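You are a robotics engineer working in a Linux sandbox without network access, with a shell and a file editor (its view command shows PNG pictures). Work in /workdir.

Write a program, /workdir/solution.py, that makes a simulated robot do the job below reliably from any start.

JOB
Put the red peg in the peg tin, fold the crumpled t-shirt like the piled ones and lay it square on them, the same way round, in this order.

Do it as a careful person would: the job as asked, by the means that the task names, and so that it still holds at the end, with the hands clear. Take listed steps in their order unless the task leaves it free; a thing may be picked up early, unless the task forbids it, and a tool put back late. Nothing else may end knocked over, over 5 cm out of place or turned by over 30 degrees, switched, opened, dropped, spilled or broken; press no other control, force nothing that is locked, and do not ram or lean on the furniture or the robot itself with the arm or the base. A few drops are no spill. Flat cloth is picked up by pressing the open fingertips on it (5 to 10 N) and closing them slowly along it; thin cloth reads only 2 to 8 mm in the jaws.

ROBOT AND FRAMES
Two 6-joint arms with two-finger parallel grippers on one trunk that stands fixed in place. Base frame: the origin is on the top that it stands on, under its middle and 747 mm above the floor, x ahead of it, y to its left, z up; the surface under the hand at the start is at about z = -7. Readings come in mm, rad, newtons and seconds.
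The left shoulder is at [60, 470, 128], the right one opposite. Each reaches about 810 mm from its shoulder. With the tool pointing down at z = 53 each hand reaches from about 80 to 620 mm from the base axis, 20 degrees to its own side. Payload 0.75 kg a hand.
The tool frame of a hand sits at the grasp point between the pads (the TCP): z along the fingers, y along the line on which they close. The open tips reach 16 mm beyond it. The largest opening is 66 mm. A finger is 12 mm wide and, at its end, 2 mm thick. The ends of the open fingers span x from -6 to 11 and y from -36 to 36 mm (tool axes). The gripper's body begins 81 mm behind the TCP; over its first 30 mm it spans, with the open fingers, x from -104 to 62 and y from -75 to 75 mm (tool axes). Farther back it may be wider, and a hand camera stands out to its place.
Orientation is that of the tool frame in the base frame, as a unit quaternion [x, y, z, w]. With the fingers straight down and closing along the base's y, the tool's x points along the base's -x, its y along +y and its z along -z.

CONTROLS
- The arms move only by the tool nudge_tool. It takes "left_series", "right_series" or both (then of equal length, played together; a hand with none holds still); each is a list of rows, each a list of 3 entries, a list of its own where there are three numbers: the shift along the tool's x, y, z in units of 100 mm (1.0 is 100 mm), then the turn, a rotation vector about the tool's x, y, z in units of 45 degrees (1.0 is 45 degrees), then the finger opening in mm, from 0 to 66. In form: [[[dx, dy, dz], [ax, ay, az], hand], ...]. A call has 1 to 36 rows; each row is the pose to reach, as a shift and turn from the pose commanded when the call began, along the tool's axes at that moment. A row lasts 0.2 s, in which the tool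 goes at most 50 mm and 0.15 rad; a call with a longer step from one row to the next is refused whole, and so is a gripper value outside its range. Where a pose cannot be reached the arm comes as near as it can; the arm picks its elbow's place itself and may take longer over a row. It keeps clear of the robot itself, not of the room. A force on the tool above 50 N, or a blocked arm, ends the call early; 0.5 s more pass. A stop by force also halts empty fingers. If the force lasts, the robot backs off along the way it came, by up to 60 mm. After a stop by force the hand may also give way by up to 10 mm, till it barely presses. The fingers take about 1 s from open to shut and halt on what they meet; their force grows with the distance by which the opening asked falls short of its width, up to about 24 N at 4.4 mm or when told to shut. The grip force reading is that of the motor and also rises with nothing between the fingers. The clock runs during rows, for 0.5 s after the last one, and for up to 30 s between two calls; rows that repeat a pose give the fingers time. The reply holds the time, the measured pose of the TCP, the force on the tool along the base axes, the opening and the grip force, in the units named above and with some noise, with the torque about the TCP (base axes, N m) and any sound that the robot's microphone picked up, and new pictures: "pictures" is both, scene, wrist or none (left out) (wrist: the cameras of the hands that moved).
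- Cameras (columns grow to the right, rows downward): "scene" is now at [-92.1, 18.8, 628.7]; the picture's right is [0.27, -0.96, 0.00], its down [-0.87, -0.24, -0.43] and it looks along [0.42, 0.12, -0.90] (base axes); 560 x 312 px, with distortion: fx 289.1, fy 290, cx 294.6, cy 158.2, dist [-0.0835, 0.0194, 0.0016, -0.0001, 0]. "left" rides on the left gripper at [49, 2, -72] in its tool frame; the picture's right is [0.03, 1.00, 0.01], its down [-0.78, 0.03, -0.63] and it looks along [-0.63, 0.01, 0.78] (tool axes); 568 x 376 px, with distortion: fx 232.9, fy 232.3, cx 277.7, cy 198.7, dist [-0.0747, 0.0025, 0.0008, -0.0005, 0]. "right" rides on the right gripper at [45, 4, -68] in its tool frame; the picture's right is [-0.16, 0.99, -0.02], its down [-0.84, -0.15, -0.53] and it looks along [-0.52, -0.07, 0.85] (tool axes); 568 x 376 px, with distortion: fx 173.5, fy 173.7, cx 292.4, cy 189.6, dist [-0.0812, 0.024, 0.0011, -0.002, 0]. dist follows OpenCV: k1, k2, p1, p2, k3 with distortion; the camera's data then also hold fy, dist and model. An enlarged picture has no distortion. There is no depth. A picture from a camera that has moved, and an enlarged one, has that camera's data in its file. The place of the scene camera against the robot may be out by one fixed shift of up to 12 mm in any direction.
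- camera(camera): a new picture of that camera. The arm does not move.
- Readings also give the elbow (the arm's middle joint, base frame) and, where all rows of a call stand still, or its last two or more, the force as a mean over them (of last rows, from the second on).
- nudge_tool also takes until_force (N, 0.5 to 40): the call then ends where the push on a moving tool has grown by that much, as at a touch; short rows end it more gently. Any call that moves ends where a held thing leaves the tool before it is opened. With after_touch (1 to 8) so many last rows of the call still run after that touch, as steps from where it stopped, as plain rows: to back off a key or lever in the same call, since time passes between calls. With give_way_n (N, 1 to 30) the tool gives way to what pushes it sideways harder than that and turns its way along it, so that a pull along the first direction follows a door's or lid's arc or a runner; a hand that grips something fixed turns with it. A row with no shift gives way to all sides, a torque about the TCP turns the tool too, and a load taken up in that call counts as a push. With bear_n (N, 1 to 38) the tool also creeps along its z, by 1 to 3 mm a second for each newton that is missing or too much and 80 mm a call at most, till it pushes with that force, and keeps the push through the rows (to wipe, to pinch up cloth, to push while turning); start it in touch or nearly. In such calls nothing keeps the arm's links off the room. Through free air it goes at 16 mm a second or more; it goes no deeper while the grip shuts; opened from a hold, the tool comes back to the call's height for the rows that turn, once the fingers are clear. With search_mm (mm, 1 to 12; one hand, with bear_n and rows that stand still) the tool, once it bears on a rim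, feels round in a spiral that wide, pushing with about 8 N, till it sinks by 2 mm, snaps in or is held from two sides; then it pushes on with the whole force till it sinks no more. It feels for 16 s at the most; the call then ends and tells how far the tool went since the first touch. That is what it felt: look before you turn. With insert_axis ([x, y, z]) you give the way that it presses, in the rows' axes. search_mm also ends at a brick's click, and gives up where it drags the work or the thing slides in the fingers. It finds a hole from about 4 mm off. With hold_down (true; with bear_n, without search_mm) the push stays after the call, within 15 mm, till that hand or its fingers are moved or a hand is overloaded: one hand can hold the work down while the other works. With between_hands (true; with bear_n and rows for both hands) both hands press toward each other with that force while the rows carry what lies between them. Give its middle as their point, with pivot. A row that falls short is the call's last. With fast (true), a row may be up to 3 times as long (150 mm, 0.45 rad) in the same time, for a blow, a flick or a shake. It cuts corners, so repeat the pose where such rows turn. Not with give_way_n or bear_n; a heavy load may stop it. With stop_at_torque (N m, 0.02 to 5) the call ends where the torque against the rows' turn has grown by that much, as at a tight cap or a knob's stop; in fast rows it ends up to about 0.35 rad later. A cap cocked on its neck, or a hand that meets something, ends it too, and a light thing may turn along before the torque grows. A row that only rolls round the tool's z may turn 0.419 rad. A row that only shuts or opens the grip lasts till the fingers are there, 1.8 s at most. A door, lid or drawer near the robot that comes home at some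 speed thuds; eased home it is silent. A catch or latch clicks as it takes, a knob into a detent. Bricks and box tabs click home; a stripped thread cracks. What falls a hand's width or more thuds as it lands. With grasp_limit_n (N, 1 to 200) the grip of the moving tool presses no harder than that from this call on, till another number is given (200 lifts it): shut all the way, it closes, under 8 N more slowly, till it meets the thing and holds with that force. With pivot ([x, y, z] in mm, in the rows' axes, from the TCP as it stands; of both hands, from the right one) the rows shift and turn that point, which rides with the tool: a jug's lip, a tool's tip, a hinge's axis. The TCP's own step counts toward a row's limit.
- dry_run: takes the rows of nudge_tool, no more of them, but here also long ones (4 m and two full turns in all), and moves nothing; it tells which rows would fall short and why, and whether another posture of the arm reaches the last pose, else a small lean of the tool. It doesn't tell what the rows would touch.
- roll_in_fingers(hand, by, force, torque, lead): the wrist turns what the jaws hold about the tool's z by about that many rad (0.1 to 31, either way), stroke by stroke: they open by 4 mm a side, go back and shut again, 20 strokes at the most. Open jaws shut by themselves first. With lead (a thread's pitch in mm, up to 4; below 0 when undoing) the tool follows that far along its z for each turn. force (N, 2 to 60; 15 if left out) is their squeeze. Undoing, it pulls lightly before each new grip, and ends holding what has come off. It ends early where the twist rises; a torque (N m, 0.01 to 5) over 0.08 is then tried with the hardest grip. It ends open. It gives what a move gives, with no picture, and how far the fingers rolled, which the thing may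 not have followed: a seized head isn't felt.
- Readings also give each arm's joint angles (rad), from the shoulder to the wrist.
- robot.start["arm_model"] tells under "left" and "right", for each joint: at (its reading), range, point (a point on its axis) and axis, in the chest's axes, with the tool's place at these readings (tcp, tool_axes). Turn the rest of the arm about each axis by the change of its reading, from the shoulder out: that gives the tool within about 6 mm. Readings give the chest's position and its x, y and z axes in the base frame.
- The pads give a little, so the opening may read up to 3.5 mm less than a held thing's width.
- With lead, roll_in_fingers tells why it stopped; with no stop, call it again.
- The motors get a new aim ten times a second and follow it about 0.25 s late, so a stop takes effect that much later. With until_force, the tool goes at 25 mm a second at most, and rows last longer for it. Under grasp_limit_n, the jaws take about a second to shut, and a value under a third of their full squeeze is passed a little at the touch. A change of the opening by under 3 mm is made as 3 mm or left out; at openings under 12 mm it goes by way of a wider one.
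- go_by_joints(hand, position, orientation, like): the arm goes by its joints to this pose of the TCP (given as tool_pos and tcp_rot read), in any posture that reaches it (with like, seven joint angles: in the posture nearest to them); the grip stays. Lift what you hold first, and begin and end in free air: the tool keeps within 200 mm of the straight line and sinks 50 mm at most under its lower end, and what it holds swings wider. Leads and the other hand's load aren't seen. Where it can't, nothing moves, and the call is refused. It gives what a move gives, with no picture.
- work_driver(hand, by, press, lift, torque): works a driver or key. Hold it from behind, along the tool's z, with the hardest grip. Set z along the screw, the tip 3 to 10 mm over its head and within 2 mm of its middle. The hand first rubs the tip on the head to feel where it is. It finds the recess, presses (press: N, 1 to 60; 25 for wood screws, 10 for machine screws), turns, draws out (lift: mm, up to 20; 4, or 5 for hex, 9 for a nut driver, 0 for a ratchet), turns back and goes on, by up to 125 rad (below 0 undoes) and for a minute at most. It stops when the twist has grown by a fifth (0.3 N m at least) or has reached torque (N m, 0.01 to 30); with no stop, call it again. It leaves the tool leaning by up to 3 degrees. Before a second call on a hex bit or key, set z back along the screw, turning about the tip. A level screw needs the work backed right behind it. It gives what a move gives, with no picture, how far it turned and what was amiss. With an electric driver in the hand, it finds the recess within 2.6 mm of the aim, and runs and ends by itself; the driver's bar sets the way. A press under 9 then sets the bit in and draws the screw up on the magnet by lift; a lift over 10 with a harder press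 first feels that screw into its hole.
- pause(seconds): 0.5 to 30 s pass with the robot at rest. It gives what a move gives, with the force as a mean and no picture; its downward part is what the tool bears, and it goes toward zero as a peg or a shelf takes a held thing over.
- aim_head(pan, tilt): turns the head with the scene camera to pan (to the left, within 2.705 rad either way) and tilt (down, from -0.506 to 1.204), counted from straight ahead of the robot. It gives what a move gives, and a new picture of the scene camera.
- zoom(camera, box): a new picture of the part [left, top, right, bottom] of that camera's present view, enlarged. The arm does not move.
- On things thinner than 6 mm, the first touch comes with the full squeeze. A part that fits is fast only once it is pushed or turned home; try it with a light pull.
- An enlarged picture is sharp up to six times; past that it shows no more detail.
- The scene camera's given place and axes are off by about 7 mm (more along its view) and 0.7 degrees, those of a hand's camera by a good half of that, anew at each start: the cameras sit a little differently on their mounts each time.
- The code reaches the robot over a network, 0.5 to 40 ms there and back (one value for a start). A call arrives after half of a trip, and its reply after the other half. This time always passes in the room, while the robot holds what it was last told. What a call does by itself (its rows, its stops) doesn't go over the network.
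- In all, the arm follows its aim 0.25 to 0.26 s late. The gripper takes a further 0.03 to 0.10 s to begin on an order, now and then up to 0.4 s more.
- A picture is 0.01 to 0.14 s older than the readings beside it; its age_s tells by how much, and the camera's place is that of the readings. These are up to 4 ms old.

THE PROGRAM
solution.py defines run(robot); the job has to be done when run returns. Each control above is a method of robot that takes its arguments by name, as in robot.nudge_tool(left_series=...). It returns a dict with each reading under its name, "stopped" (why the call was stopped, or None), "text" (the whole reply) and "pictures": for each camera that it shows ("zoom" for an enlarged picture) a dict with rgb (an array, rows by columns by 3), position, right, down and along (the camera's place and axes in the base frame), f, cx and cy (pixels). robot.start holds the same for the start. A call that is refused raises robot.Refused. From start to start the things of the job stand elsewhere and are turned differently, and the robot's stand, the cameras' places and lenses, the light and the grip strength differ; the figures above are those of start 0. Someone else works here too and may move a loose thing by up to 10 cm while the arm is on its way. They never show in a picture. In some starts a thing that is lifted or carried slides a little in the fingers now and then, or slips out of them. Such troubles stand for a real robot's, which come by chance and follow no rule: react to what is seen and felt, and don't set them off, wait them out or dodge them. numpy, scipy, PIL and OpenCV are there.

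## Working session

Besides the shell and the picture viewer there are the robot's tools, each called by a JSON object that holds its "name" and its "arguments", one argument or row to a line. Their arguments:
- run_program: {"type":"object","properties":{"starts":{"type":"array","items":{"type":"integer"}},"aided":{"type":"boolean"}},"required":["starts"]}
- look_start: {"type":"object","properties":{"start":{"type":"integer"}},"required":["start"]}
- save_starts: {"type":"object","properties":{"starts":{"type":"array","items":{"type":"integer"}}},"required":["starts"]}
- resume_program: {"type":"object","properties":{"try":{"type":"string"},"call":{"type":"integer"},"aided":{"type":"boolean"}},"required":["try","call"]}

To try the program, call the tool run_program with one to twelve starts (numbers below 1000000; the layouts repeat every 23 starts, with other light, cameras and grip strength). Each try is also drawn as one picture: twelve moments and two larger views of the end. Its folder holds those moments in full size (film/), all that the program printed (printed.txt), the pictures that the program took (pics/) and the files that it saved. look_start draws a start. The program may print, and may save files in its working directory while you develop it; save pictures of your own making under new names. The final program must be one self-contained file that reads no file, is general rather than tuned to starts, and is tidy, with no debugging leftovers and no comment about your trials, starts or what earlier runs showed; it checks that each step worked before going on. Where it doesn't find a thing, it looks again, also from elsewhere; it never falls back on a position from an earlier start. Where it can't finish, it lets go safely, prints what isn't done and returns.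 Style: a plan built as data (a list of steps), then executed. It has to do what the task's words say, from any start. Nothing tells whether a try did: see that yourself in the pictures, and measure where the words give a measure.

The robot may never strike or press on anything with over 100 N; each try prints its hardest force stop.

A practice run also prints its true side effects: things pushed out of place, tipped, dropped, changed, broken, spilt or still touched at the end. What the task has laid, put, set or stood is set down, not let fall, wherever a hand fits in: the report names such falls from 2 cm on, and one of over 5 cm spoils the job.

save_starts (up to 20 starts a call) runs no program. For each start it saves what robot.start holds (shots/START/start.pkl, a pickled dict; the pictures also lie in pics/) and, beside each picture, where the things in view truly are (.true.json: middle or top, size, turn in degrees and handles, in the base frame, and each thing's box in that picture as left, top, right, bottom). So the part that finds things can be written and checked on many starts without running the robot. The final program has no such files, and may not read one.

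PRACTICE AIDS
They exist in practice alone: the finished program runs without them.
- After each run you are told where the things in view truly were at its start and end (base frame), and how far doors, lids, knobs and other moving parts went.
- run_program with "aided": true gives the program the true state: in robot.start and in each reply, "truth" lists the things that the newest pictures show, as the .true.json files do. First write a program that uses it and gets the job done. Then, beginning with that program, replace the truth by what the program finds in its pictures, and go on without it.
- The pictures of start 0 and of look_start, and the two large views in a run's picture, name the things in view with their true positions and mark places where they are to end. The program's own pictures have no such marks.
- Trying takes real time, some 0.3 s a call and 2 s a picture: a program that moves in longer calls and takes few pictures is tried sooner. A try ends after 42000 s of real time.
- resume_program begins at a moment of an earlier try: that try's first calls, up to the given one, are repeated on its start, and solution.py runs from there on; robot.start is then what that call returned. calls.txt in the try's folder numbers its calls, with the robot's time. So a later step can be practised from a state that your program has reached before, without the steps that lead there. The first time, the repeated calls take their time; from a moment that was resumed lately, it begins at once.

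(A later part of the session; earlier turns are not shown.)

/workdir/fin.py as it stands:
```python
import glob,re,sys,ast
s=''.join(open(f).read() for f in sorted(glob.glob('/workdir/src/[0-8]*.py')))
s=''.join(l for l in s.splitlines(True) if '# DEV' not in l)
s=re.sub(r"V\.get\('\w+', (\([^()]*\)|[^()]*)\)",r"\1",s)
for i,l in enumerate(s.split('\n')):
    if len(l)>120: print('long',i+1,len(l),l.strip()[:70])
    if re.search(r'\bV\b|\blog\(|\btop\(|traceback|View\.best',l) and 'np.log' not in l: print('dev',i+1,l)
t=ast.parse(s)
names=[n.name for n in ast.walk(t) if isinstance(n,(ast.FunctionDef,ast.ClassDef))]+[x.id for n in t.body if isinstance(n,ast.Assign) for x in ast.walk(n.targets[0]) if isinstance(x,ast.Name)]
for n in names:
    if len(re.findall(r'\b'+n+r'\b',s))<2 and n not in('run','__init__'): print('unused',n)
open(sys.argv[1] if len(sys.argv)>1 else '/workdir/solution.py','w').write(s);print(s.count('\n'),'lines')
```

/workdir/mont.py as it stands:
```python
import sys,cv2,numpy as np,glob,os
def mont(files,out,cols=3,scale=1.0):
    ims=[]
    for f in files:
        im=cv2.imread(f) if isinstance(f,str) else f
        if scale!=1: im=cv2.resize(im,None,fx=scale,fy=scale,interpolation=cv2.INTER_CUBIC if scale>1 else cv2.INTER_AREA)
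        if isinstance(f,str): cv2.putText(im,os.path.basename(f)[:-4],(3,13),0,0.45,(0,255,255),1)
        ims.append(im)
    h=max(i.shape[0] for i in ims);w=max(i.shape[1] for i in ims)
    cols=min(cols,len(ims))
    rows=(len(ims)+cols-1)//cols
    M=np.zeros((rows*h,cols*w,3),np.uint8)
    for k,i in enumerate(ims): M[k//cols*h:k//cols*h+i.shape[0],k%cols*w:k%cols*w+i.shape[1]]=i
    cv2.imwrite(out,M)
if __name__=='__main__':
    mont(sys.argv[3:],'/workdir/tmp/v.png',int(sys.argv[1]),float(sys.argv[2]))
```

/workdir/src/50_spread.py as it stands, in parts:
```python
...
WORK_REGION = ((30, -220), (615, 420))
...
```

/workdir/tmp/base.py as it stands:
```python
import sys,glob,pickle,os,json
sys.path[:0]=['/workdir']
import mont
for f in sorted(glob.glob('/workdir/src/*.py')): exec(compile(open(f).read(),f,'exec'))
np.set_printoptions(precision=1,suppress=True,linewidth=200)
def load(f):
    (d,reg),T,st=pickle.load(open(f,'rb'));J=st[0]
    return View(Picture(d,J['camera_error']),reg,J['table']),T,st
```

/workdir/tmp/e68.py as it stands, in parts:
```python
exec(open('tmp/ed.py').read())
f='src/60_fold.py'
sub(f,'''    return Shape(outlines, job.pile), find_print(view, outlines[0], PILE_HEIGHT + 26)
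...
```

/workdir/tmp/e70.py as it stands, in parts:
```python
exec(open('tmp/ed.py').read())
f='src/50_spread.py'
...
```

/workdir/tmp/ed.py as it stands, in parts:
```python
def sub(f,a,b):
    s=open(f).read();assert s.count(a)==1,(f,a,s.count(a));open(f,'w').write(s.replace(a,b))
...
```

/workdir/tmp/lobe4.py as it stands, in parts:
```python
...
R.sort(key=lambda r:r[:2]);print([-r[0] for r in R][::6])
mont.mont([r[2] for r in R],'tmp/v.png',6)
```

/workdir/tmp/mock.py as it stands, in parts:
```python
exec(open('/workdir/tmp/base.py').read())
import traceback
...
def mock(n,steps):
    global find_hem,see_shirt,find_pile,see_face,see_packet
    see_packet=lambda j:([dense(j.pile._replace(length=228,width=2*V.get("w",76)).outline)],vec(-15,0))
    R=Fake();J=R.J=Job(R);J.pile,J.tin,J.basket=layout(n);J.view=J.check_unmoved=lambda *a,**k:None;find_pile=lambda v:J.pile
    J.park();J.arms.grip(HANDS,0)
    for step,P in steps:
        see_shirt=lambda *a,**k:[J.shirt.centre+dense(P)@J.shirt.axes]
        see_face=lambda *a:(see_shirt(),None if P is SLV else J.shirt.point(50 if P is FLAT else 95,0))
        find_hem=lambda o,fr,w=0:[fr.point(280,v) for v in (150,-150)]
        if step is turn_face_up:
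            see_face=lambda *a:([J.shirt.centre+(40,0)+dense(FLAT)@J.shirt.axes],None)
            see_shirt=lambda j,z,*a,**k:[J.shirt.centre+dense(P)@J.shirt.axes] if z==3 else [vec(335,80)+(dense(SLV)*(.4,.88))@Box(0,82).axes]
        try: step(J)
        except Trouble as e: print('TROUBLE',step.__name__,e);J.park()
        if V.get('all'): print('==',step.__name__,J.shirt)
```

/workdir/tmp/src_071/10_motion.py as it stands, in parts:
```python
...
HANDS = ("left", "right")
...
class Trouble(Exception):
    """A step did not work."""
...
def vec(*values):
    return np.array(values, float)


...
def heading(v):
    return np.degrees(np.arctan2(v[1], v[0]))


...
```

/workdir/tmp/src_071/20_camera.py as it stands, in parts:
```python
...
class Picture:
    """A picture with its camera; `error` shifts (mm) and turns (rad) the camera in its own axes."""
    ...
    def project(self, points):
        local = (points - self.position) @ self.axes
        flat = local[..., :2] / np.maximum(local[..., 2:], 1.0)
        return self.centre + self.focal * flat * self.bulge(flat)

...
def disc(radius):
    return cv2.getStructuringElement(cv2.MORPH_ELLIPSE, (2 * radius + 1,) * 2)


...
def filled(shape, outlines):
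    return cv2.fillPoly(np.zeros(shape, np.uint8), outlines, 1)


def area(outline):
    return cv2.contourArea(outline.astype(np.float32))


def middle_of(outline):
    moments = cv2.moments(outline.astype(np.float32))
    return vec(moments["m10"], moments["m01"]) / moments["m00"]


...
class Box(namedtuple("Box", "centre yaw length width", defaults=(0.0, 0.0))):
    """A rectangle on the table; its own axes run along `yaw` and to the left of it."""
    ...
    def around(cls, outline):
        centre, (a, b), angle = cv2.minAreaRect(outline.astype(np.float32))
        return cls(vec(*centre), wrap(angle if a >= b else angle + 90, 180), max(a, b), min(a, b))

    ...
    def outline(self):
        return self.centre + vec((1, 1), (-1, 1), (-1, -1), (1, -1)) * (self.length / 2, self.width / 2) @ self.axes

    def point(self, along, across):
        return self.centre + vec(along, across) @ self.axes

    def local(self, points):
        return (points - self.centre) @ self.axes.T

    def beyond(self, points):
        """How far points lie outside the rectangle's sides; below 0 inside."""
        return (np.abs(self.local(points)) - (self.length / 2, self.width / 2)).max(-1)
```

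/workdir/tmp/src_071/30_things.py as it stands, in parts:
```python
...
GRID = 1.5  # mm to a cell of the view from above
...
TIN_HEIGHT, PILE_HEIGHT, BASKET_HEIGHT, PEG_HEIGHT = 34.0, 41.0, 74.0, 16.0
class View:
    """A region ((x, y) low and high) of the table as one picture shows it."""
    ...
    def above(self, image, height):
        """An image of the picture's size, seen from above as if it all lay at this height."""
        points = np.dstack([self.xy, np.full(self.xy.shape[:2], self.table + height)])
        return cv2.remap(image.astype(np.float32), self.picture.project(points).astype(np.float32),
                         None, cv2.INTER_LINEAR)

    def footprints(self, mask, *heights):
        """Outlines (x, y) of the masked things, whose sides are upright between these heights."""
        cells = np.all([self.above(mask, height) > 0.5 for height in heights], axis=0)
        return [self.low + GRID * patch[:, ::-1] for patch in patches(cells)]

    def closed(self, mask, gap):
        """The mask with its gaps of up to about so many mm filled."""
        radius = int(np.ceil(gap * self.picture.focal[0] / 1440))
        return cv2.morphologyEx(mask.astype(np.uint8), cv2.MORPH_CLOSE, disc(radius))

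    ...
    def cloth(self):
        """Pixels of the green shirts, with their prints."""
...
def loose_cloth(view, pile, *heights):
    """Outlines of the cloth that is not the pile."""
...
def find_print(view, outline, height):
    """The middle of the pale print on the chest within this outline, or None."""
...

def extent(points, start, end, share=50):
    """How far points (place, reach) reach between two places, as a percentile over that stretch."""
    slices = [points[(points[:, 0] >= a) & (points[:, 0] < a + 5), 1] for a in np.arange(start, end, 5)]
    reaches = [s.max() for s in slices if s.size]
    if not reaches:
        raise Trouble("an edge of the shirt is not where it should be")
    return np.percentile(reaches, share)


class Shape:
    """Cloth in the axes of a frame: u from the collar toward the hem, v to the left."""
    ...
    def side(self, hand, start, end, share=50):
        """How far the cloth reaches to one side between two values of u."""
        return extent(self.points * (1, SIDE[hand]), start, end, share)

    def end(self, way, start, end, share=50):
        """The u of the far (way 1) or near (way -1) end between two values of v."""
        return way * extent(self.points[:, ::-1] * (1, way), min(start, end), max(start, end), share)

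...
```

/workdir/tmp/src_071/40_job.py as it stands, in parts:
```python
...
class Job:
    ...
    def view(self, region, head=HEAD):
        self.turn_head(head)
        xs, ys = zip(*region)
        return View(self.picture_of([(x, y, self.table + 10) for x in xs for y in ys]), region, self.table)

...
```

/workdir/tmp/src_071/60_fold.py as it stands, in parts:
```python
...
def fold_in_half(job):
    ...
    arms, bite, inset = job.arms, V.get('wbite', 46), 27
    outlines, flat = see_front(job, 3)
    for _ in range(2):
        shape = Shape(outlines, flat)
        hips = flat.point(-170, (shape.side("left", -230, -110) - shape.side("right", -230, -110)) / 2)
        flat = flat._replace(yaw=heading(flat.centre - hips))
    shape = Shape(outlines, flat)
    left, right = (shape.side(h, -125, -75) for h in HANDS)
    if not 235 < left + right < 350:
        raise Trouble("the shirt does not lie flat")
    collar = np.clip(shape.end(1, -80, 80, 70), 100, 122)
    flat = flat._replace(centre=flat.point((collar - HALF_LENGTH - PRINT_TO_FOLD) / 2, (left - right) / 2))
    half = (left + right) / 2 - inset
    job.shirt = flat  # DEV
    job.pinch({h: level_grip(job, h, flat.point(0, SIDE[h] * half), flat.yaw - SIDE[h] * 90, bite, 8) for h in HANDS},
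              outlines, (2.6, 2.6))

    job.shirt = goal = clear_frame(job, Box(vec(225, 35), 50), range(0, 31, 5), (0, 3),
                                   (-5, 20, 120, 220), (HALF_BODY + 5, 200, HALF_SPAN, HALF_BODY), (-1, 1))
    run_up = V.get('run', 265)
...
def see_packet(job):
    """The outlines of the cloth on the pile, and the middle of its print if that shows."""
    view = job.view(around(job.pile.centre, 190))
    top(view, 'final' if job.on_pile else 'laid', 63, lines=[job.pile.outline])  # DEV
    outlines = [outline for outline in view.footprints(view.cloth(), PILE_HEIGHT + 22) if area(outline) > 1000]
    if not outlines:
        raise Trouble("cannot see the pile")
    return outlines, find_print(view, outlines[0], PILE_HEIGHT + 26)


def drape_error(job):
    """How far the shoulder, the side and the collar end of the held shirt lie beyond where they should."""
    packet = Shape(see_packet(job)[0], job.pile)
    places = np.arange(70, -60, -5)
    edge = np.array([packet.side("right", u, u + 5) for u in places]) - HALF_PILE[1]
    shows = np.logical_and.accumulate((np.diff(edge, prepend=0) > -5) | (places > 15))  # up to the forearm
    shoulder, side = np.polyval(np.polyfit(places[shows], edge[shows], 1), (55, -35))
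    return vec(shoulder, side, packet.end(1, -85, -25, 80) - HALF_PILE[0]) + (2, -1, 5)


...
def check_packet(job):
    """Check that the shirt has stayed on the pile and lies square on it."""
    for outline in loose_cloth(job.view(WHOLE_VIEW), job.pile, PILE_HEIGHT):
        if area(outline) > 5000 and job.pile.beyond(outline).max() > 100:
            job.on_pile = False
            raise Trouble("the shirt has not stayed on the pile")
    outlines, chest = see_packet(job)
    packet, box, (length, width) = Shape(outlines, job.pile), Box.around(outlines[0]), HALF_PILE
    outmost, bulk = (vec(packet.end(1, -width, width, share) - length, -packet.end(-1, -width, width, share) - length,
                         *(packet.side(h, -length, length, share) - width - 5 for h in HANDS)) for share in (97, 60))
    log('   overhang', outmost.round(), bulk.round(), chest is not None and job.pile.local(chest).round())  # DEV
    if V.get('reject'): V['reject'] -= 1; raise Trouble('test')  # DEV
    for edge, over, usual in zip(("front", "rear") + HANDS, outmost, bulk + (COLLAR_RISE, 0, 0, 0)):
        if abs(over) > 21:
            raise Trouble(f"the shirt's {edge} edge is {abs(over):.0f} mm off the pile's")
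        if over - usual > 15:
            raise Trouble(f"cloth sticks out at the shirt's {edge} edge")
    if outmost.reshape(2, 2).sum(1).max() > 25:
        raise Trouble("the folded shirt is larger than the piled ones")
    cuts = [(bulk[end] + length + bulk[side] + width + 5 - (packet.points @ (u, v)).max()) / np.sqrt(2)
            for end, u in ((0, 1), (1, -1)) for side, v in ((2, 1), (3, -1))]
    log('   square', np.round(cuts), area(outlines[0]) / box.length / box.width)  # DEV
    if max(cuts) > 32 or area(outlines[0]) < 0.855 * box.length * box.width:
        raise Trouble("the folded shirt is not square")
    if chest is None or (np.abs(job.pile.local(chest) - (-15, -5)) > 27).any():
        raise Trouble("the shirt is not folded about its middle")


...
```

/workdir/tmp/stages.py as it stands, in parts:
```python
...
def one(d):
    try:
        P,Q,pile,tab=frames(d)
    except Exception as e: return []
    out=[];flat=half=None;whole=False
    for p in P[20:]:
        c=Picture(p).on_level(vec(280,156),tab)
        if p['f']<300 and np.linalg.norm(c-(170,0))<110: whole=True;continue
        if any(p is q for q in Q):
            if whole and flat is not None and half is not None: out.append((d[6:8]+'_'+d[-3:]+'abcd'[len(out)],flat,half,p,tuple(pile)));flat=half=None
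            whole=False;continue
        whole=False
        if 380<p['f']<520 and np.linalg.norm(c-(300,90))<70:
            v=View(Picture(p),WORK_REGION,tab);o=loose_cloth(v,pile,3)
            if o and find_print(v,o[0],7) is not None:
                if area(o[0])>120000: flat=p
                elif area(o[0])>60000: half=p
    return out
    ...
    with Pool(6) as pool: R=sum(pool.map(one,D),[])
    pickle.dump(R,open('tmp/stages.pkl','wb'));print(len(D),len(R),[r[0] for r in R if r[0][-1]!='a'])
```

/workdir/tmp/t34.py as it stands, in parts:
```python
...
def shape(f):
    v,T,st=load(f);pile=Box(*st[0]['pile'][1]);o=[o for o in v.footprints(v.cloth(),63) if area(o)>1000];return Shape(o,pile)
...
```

```bash
cd /workdir && cat > tmp/pleat.py <<'EOF'
exec(open('/workdir/tmp/base.py').read())
def pleat_depth(view, outline, height, margin=12):
    cells = np.round((outline - view.low) / GRID).astype(np.int32)[:, ::-1]
    inside = cv2.erode(filled(view.xy.shape[:2], [cells]), disc(margin)) > 0
    light = view.above(view.green, height)
    light = np.minimum(light, np.median(light[inside]) + 0.03)
    shade = inside * cv2.morphologyEx(light, cv2.MORPH_BLACKHAT, disc(7))
    cells = np.dstack(np.mgrid[-30:31, -30:31]) * GRID
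    lines = [(Box(0, yaw, 70, 5).beyond(cells) < 0).astype(np.float32) for yaw in range(0, 180, 10)]
    return max(cv2.filter2D(shade, -1, line / line.sum()).max() for line in lines)
R=[]
for name,flat,half,fin,pile in pickle.load(open('tmp/stages.pkl','rb')):
    pile=Box(*pile);v=View(Picture(fin),around(pile.centre,190),-4);o=v.footprints(v.cloth(),63)[0];a=pleat_depth(v,o,63);c=find_print(v,o,67);c=pile.local(c) if c is not None else vec(99,99)
    body=Box(pile.point(-15,0),pile.yaw,190,190).outline;a=pleat_depth(v,body,63)
    uv=np.dstack(np.mgrid[140:-140:-1/.6,125:-125:-1/.6]);xy=pile.centre+uv@pile.axes
    im=cv2.remap(fin['rgb'][:,:,::-1],v.picture.project(np.dstack([xy,np.full(xy.shape[:2],59)])).astype('float32'),None,cv2.INTER_CUBIC)
    w=View(Picture(flat),WORK_REGION,-4);o=loose_cloth(w,pile,3)[0];b=pleat_depth(w,o,3,30)
    xy=middle_of(o)+uv*2.1;im2=cv2.remap(flat['rgb'][:,:,::-1],w.picture.project(np.dstack([xy,np.full(xy.shape[:2],0)])).astype('float32'),None,cv2.INTER_CUBIC)
    im=np.hstack([im2,im]);cv2.putText(im,f'{name} flat {b:.2f} {area(o)/1000:.0f} end {a:.2f} v{c[1]:.0f}',(2,11),0,.42,(0,255,255));R.append((a,b,area(o),c[1],name,im))
A=np.array([r[:4] for r in R]);np.set_printoptions(precision=2);print(np.percentile(A,(0,5,25,50,75,90,95,100),axis=0).T);print(np.corrcoef(A.T))
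mont.mont([r[-1] for r in sorted(R,key=lambda r:-r[0])[:15]+sorted(R,key=lambda r:-r[1])[:10]],'tmp/v.png',5)
EOF
python3 tmp/pleat.py
```

```text
[[     0.09      0.1       0.13      0.15      0.18      0.2       0.24      0.28]
 [     0.11      0.14      0.17      0.2       0.26      0.3       0.34      0.43]
 [120063.38 120479.34 124522.88 128708.44 132310.41 138244.5  140179.5  153095.62]
 [   -21.65    -17.18    -12.83     -7.72     -2.69      1.36      5.32      9.46]]
[[ 1.    0.08 -0.04  0.34]
 [ 0.08  1.   -0.24 -0.07]
 [-0.04 -0.24  1.   -0.01]
 [ 0.34 -0.07 -0.01  1.  ]]
```

View /workdir/tmp/v.png

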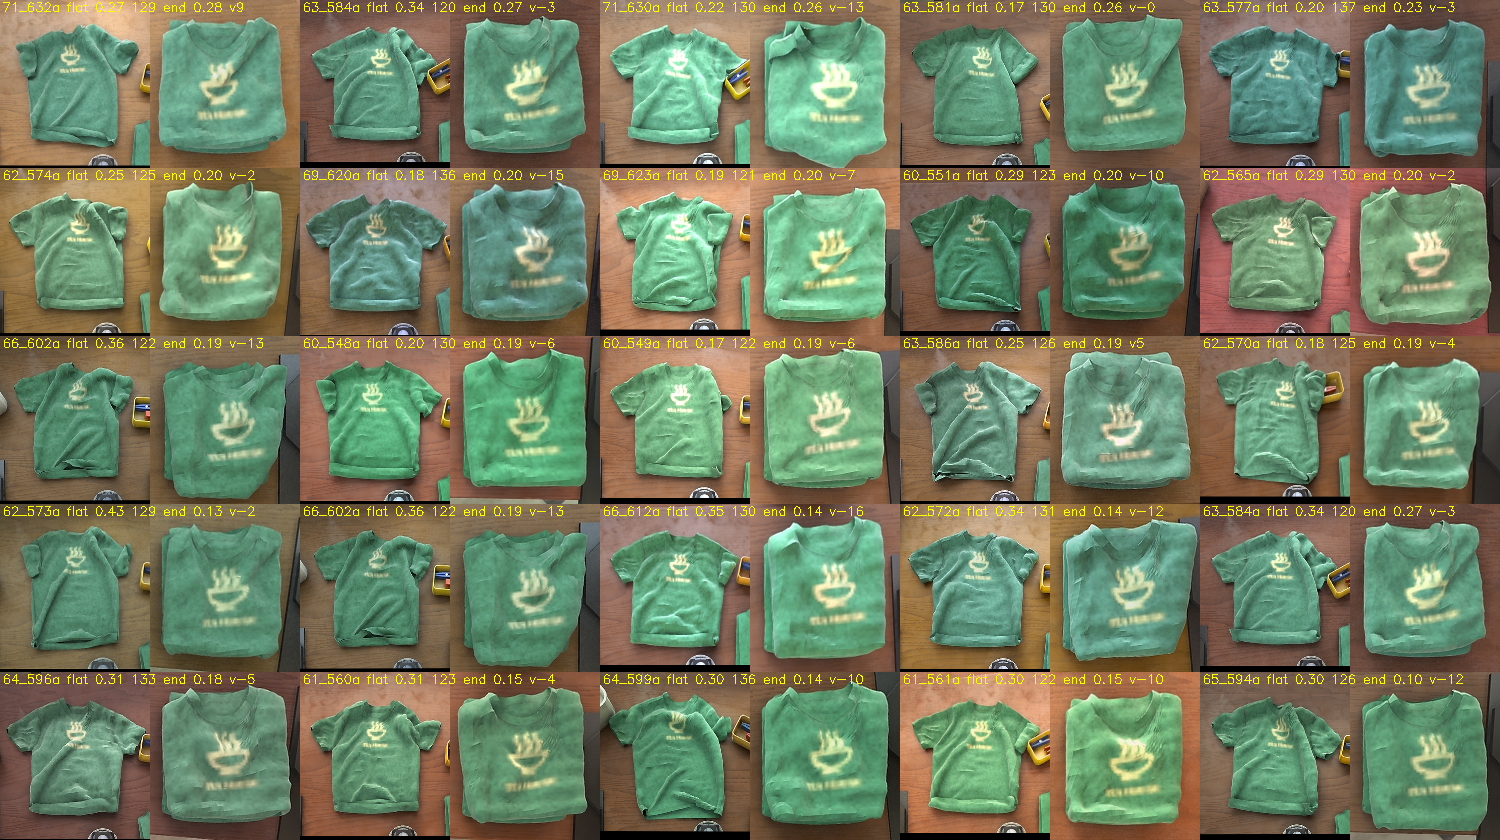

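```bash
cd /workdir && sed -i 's/if area(o\[0\])>120000: flat=p/if area(o[0])>90000 and Box.around(o[0]).width>335: flat=p/; s/elif area(o\[0\])>60000: half=p/elif area(o[0])>50000: half=p/' tmp/stages.py && python3 tmp/stages.py && sed -i 's/sorted(R,key=lambda r:-r\[0\])\[:15\]+sorted(R,key=lambda r:-r\[1\])\[:10\]/sorted(R,key=lambda r:-r[0])[:10]+sorted(R,key=lambda r:r[2])[:15]/' tmp/pleat.py && python3 tmp/pleat.py
```

```text
108 98 ['60_552b', '71_630b', '71_630c']
[[     0.09      0.1       0.13      0.15      0.18      0.21      0.26      0.34]
 [     0.11      0.14      0.18      0.21      0.27      0.32      0.35      0.58]
 [ 92946.38 111845.64 119661.75 126087.19 130676.91 137131.54 138582.34 153095.62]
 [   -21.65    -17.02    -12.78     -7.66     -2.42      3.1       5.31     18.89]]
[[ 1.    0.17 -0.12  0.49]
 [ 0.17  1.   -0.17  0.06]
 [-0.12 -0.17  1.   -0.06]
 [ 0.49  0.06 -0.06  1.  ]]
```

View /workdir/tmp/v.png

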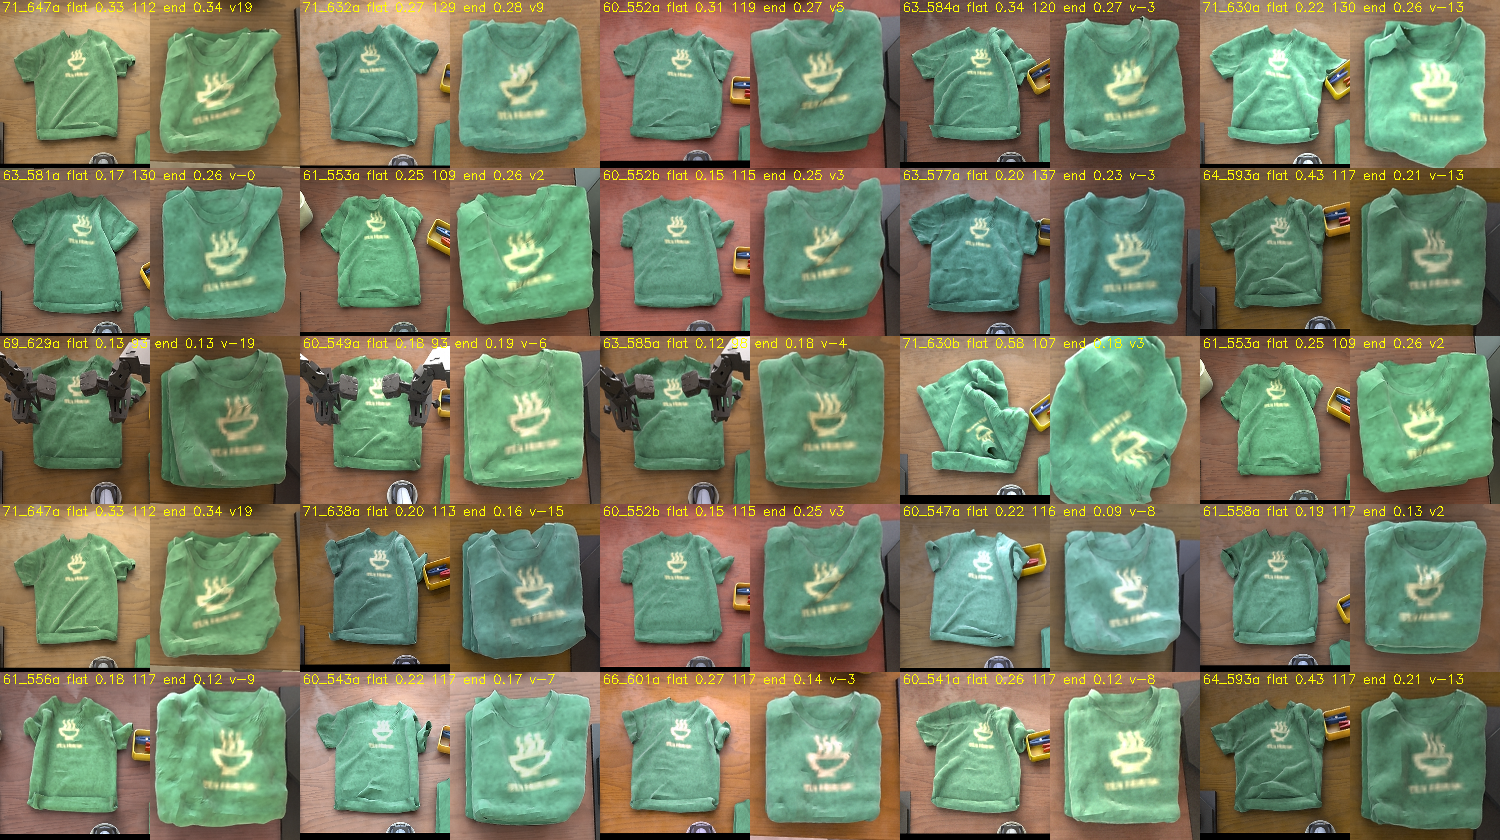

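```bash
cd /workdir && cat > tmp/flat.py <<'EOF'
exec(open('/workdir/tmp/base.py').read())
R=[]
for name,fl,half,fin,pile in pickle.load(open('tmp/stages.pkl','rb')):
    w=View(Picture(fl),WORK_REGION,-4);o=loose_cloth(w,Box(*pile),3)[:1]
    if area(o[0])<100000: continue
    flat=Box(find_print(w,o[0],7),0)
    try:
        for _ in range(2):
            s=Shape(o,flat);hips=flat.point(-170,(s.side("left",-230,-110)-s.side("right",-230,-110))/2);flat=flat._replace(yaw=heading(flat.centre-hips))
        s=Shape(o,flat);l,r=(s.side(h,-125,-75) for h in HANDS)
        R.append((name,flat.yaw,s.end(1,-80,80,70),s.end(-1,-80,80),l+r,l-r))
    except Trouble as e: print(name,e)
print([np.round(r[1:]).tolist() for r in R if r[0] in('71_630b','71_647a')])
print(np.percentile(np.array([r[1:] for r in R if r[0]!='71_630b']),(0,5,50,95,100),axis=0).T)
EOF
python3 tmp/flat.py
```

```text
[[-14.0, 244.0, -143.0, 276.0, -20.0], [0.0, 118.0, -254.0, 290.0, 4.0]]
[[ -13.    -7.8   -2.2    2.3    4.7]
 [ 108.9  112.3  120.8  130.6  133.6]
 [-318.9 -309.5 -274.2 -259.  -250.9]
 [ 270.8  291.5  308.6  320.4  329.4]
 [ -22.5   -5.2    1.8   17.2   24. ]]
```

```bash
cd /workdir && cat > tmp/e72.py <<'EOF'
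exec(open('tmp/ed.py').read())
f='src/30_things.py'
sub(f,'''    def closed(self, mask, gap):''','''    def inside(self, outline, margin):
        """The cells that lie at least so many mm within an outline."""
        cells = np.round((outline - self.low) / GRID).astype(np.int32)[:, ::-1]
        return cv2.erode(filled(self.xy.shape[:2], [cells]), disc(round(margin / GRID))) > 0

    def closed(self, mask, gap):''')
sub(f,'''    cells = np.round((outline - view.low) / GRID).astype(np.int32)[:, ::-1]
    inside = cv2.erode(filled(view.xy.shape[:2], [cells]), disc(10)) > 0
''','''    inside = view.inside(outline, 15)
''')
sub(f,'''def extent(points,''','''def pleat_shade(view, outline, height):
    """How dark the darkest long, thin shadow on the cloth within this outline is."""
    inside, light = view.inside(outline, 18), view.above(view.green, height)
    shade = inside * cv2.morphologyEx(np.minimum(light, np.median(light[inside]) + 0.03), cv2.MORPH_BLACKHAT, disc(7))
    cells = np.dstack(np.mgrid[-30:31, -30:31]) * GRID
    lines = [(Box(0, yaw, 70, 5).beyond(cells) < 0).astype(np.float32) for yaw in range(0, 180, 10)]
    return max(cv2.filter2D(shade, -1, line / line.sum()).max() for line in lines)


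def extent(points,''')
f='src/60_fold.py'
sub(f,'''    if not 235 < left + right < 350:
        raise Trouble("the shirt does not lie flat")
    collar = np.clip(shape.end(1, -80, 80, 70), 100, 122)
''','''    collar, hem = shape.end(1, -80, 80, 70), shape.end(-1, -80, 80)
    if not (235 < left + right < 350 and 75 < collar < 165 and hem < -215):
        raise Trouble("the shirt does not lie flat")
    collar = np.clip(collar, 100, 122)
''')
sub(f,'''    """The outlines of the cloth on the pile, and the middle of its print if that shows."""''','''    """A view of the pile, and the outlines of the cloth in it."""''')
sub(f,'''    return outlines, find_print(view, outlines[0], PILE_HEIGHT + 26)
''','''    return view, outlines
''')
sub(f,'Shape(see_packet(job)[0], job.pile)','Shape(see_packet(job)[1], job.pile)')
sub(f,'''    outlines, chest = see_packet(job)
''','''    view, outlines = see_packet(job)
    chest = find_print(view, outlines[0], PILE_HEIGHT + 26)
''')
sub(f,'''    if chest is None or (np.abs(job.pile.local(chest) - (-15, -5)) > 27).any():
        raise Trouble("the shirt is not folded about its middle")
''','''    if chest is None or (np.abs(job.pile.local(chest) - (-15, -6)) > (27, 23)).any():
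        raise Trouble("the shirt is not folded about its middle")
    if pleat_shade(view, Box(job.pile.point(-15, 0), job.pile.yaw, 190, 190).outline, PILE_HEIGHT + 22) > 0.3:
        raise Trouble("the folded shirt is not smooth")
''')
sub(f,'"""Check that the shirt has stayed on the pile and lies square on it."""','"""Check that the shirt has stayed on the pile and lies square and smooth on it."""')
EOF
python3 tmp/e72.py; sed -i 's/see_packet=lambda j:(\[dense(j.pile._replace(length=228,width=2\*V.get("w",76)).outline)\],vec(-15,0))/see_packet=lambda j:(None,[dense(j.pile._replace(length=228,width=2*V.get("w",76)).outline)])/' tmp/mock.py
python3 fin.py tmp/final_072.py; python3 tmp/m1.py 0 3 9 13 | grep -v 'tilt \|^short\|still lies\|^[0-9.]*$'
cat > tmp/chk.py <<'EOF'
import pickle,types
exec(open('/workdir/tmp/final_072.py').read())
n=0
for name,fl,half,fin,pile in pickle.load(open('/workdir/tmp/stages.pkl','rb')):
    pile=Box(*pile);v=View(Picture(fin),around(pile.centre,190),-4);J=types.SimpleNamespace(pile=pile,on_pile=True,view=lambda r:v)
    try: check_packet(J);n+=1
    except Trouble as e: print(name,e)
print('passed',n)
EOF
python3 tmp/chk.py
```

```text
1346 lines
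##### 0 (array([  36., -235.]), -3.0)
##### 3 (array([  20., -204.]), -3.0)
##### 9 (array([  57., -188.]), 0.0)
##### 13 (array([ -18., -229.]), -1.0)
60_552a the shirt's left edge is 23 mm off the pile's
61_553a the folded shirt is larger than the piled ones
61_564a the folded shirt is larger than the piled ones
62_572a the folded shirt is larger than the piled ones
64_591a the shirt's right edge is 25 mm off the pile's
66_602a the folded shirt is not square
66_615a the folded shirt is not square
71_630a the shirt's rear edge is 25 mm off the pile's
71_630b the shirt's front edge is 42 mm off the pile's
71_647a the shirt is not folded about its middle
passed 88
```

```bash
cd /workdir && python3 fin.py && python3 -m py_compile solution.py && cmp solution.py tmp/final_072.py && cp -r src tmp/src_072
```

```text
1346 lines
```

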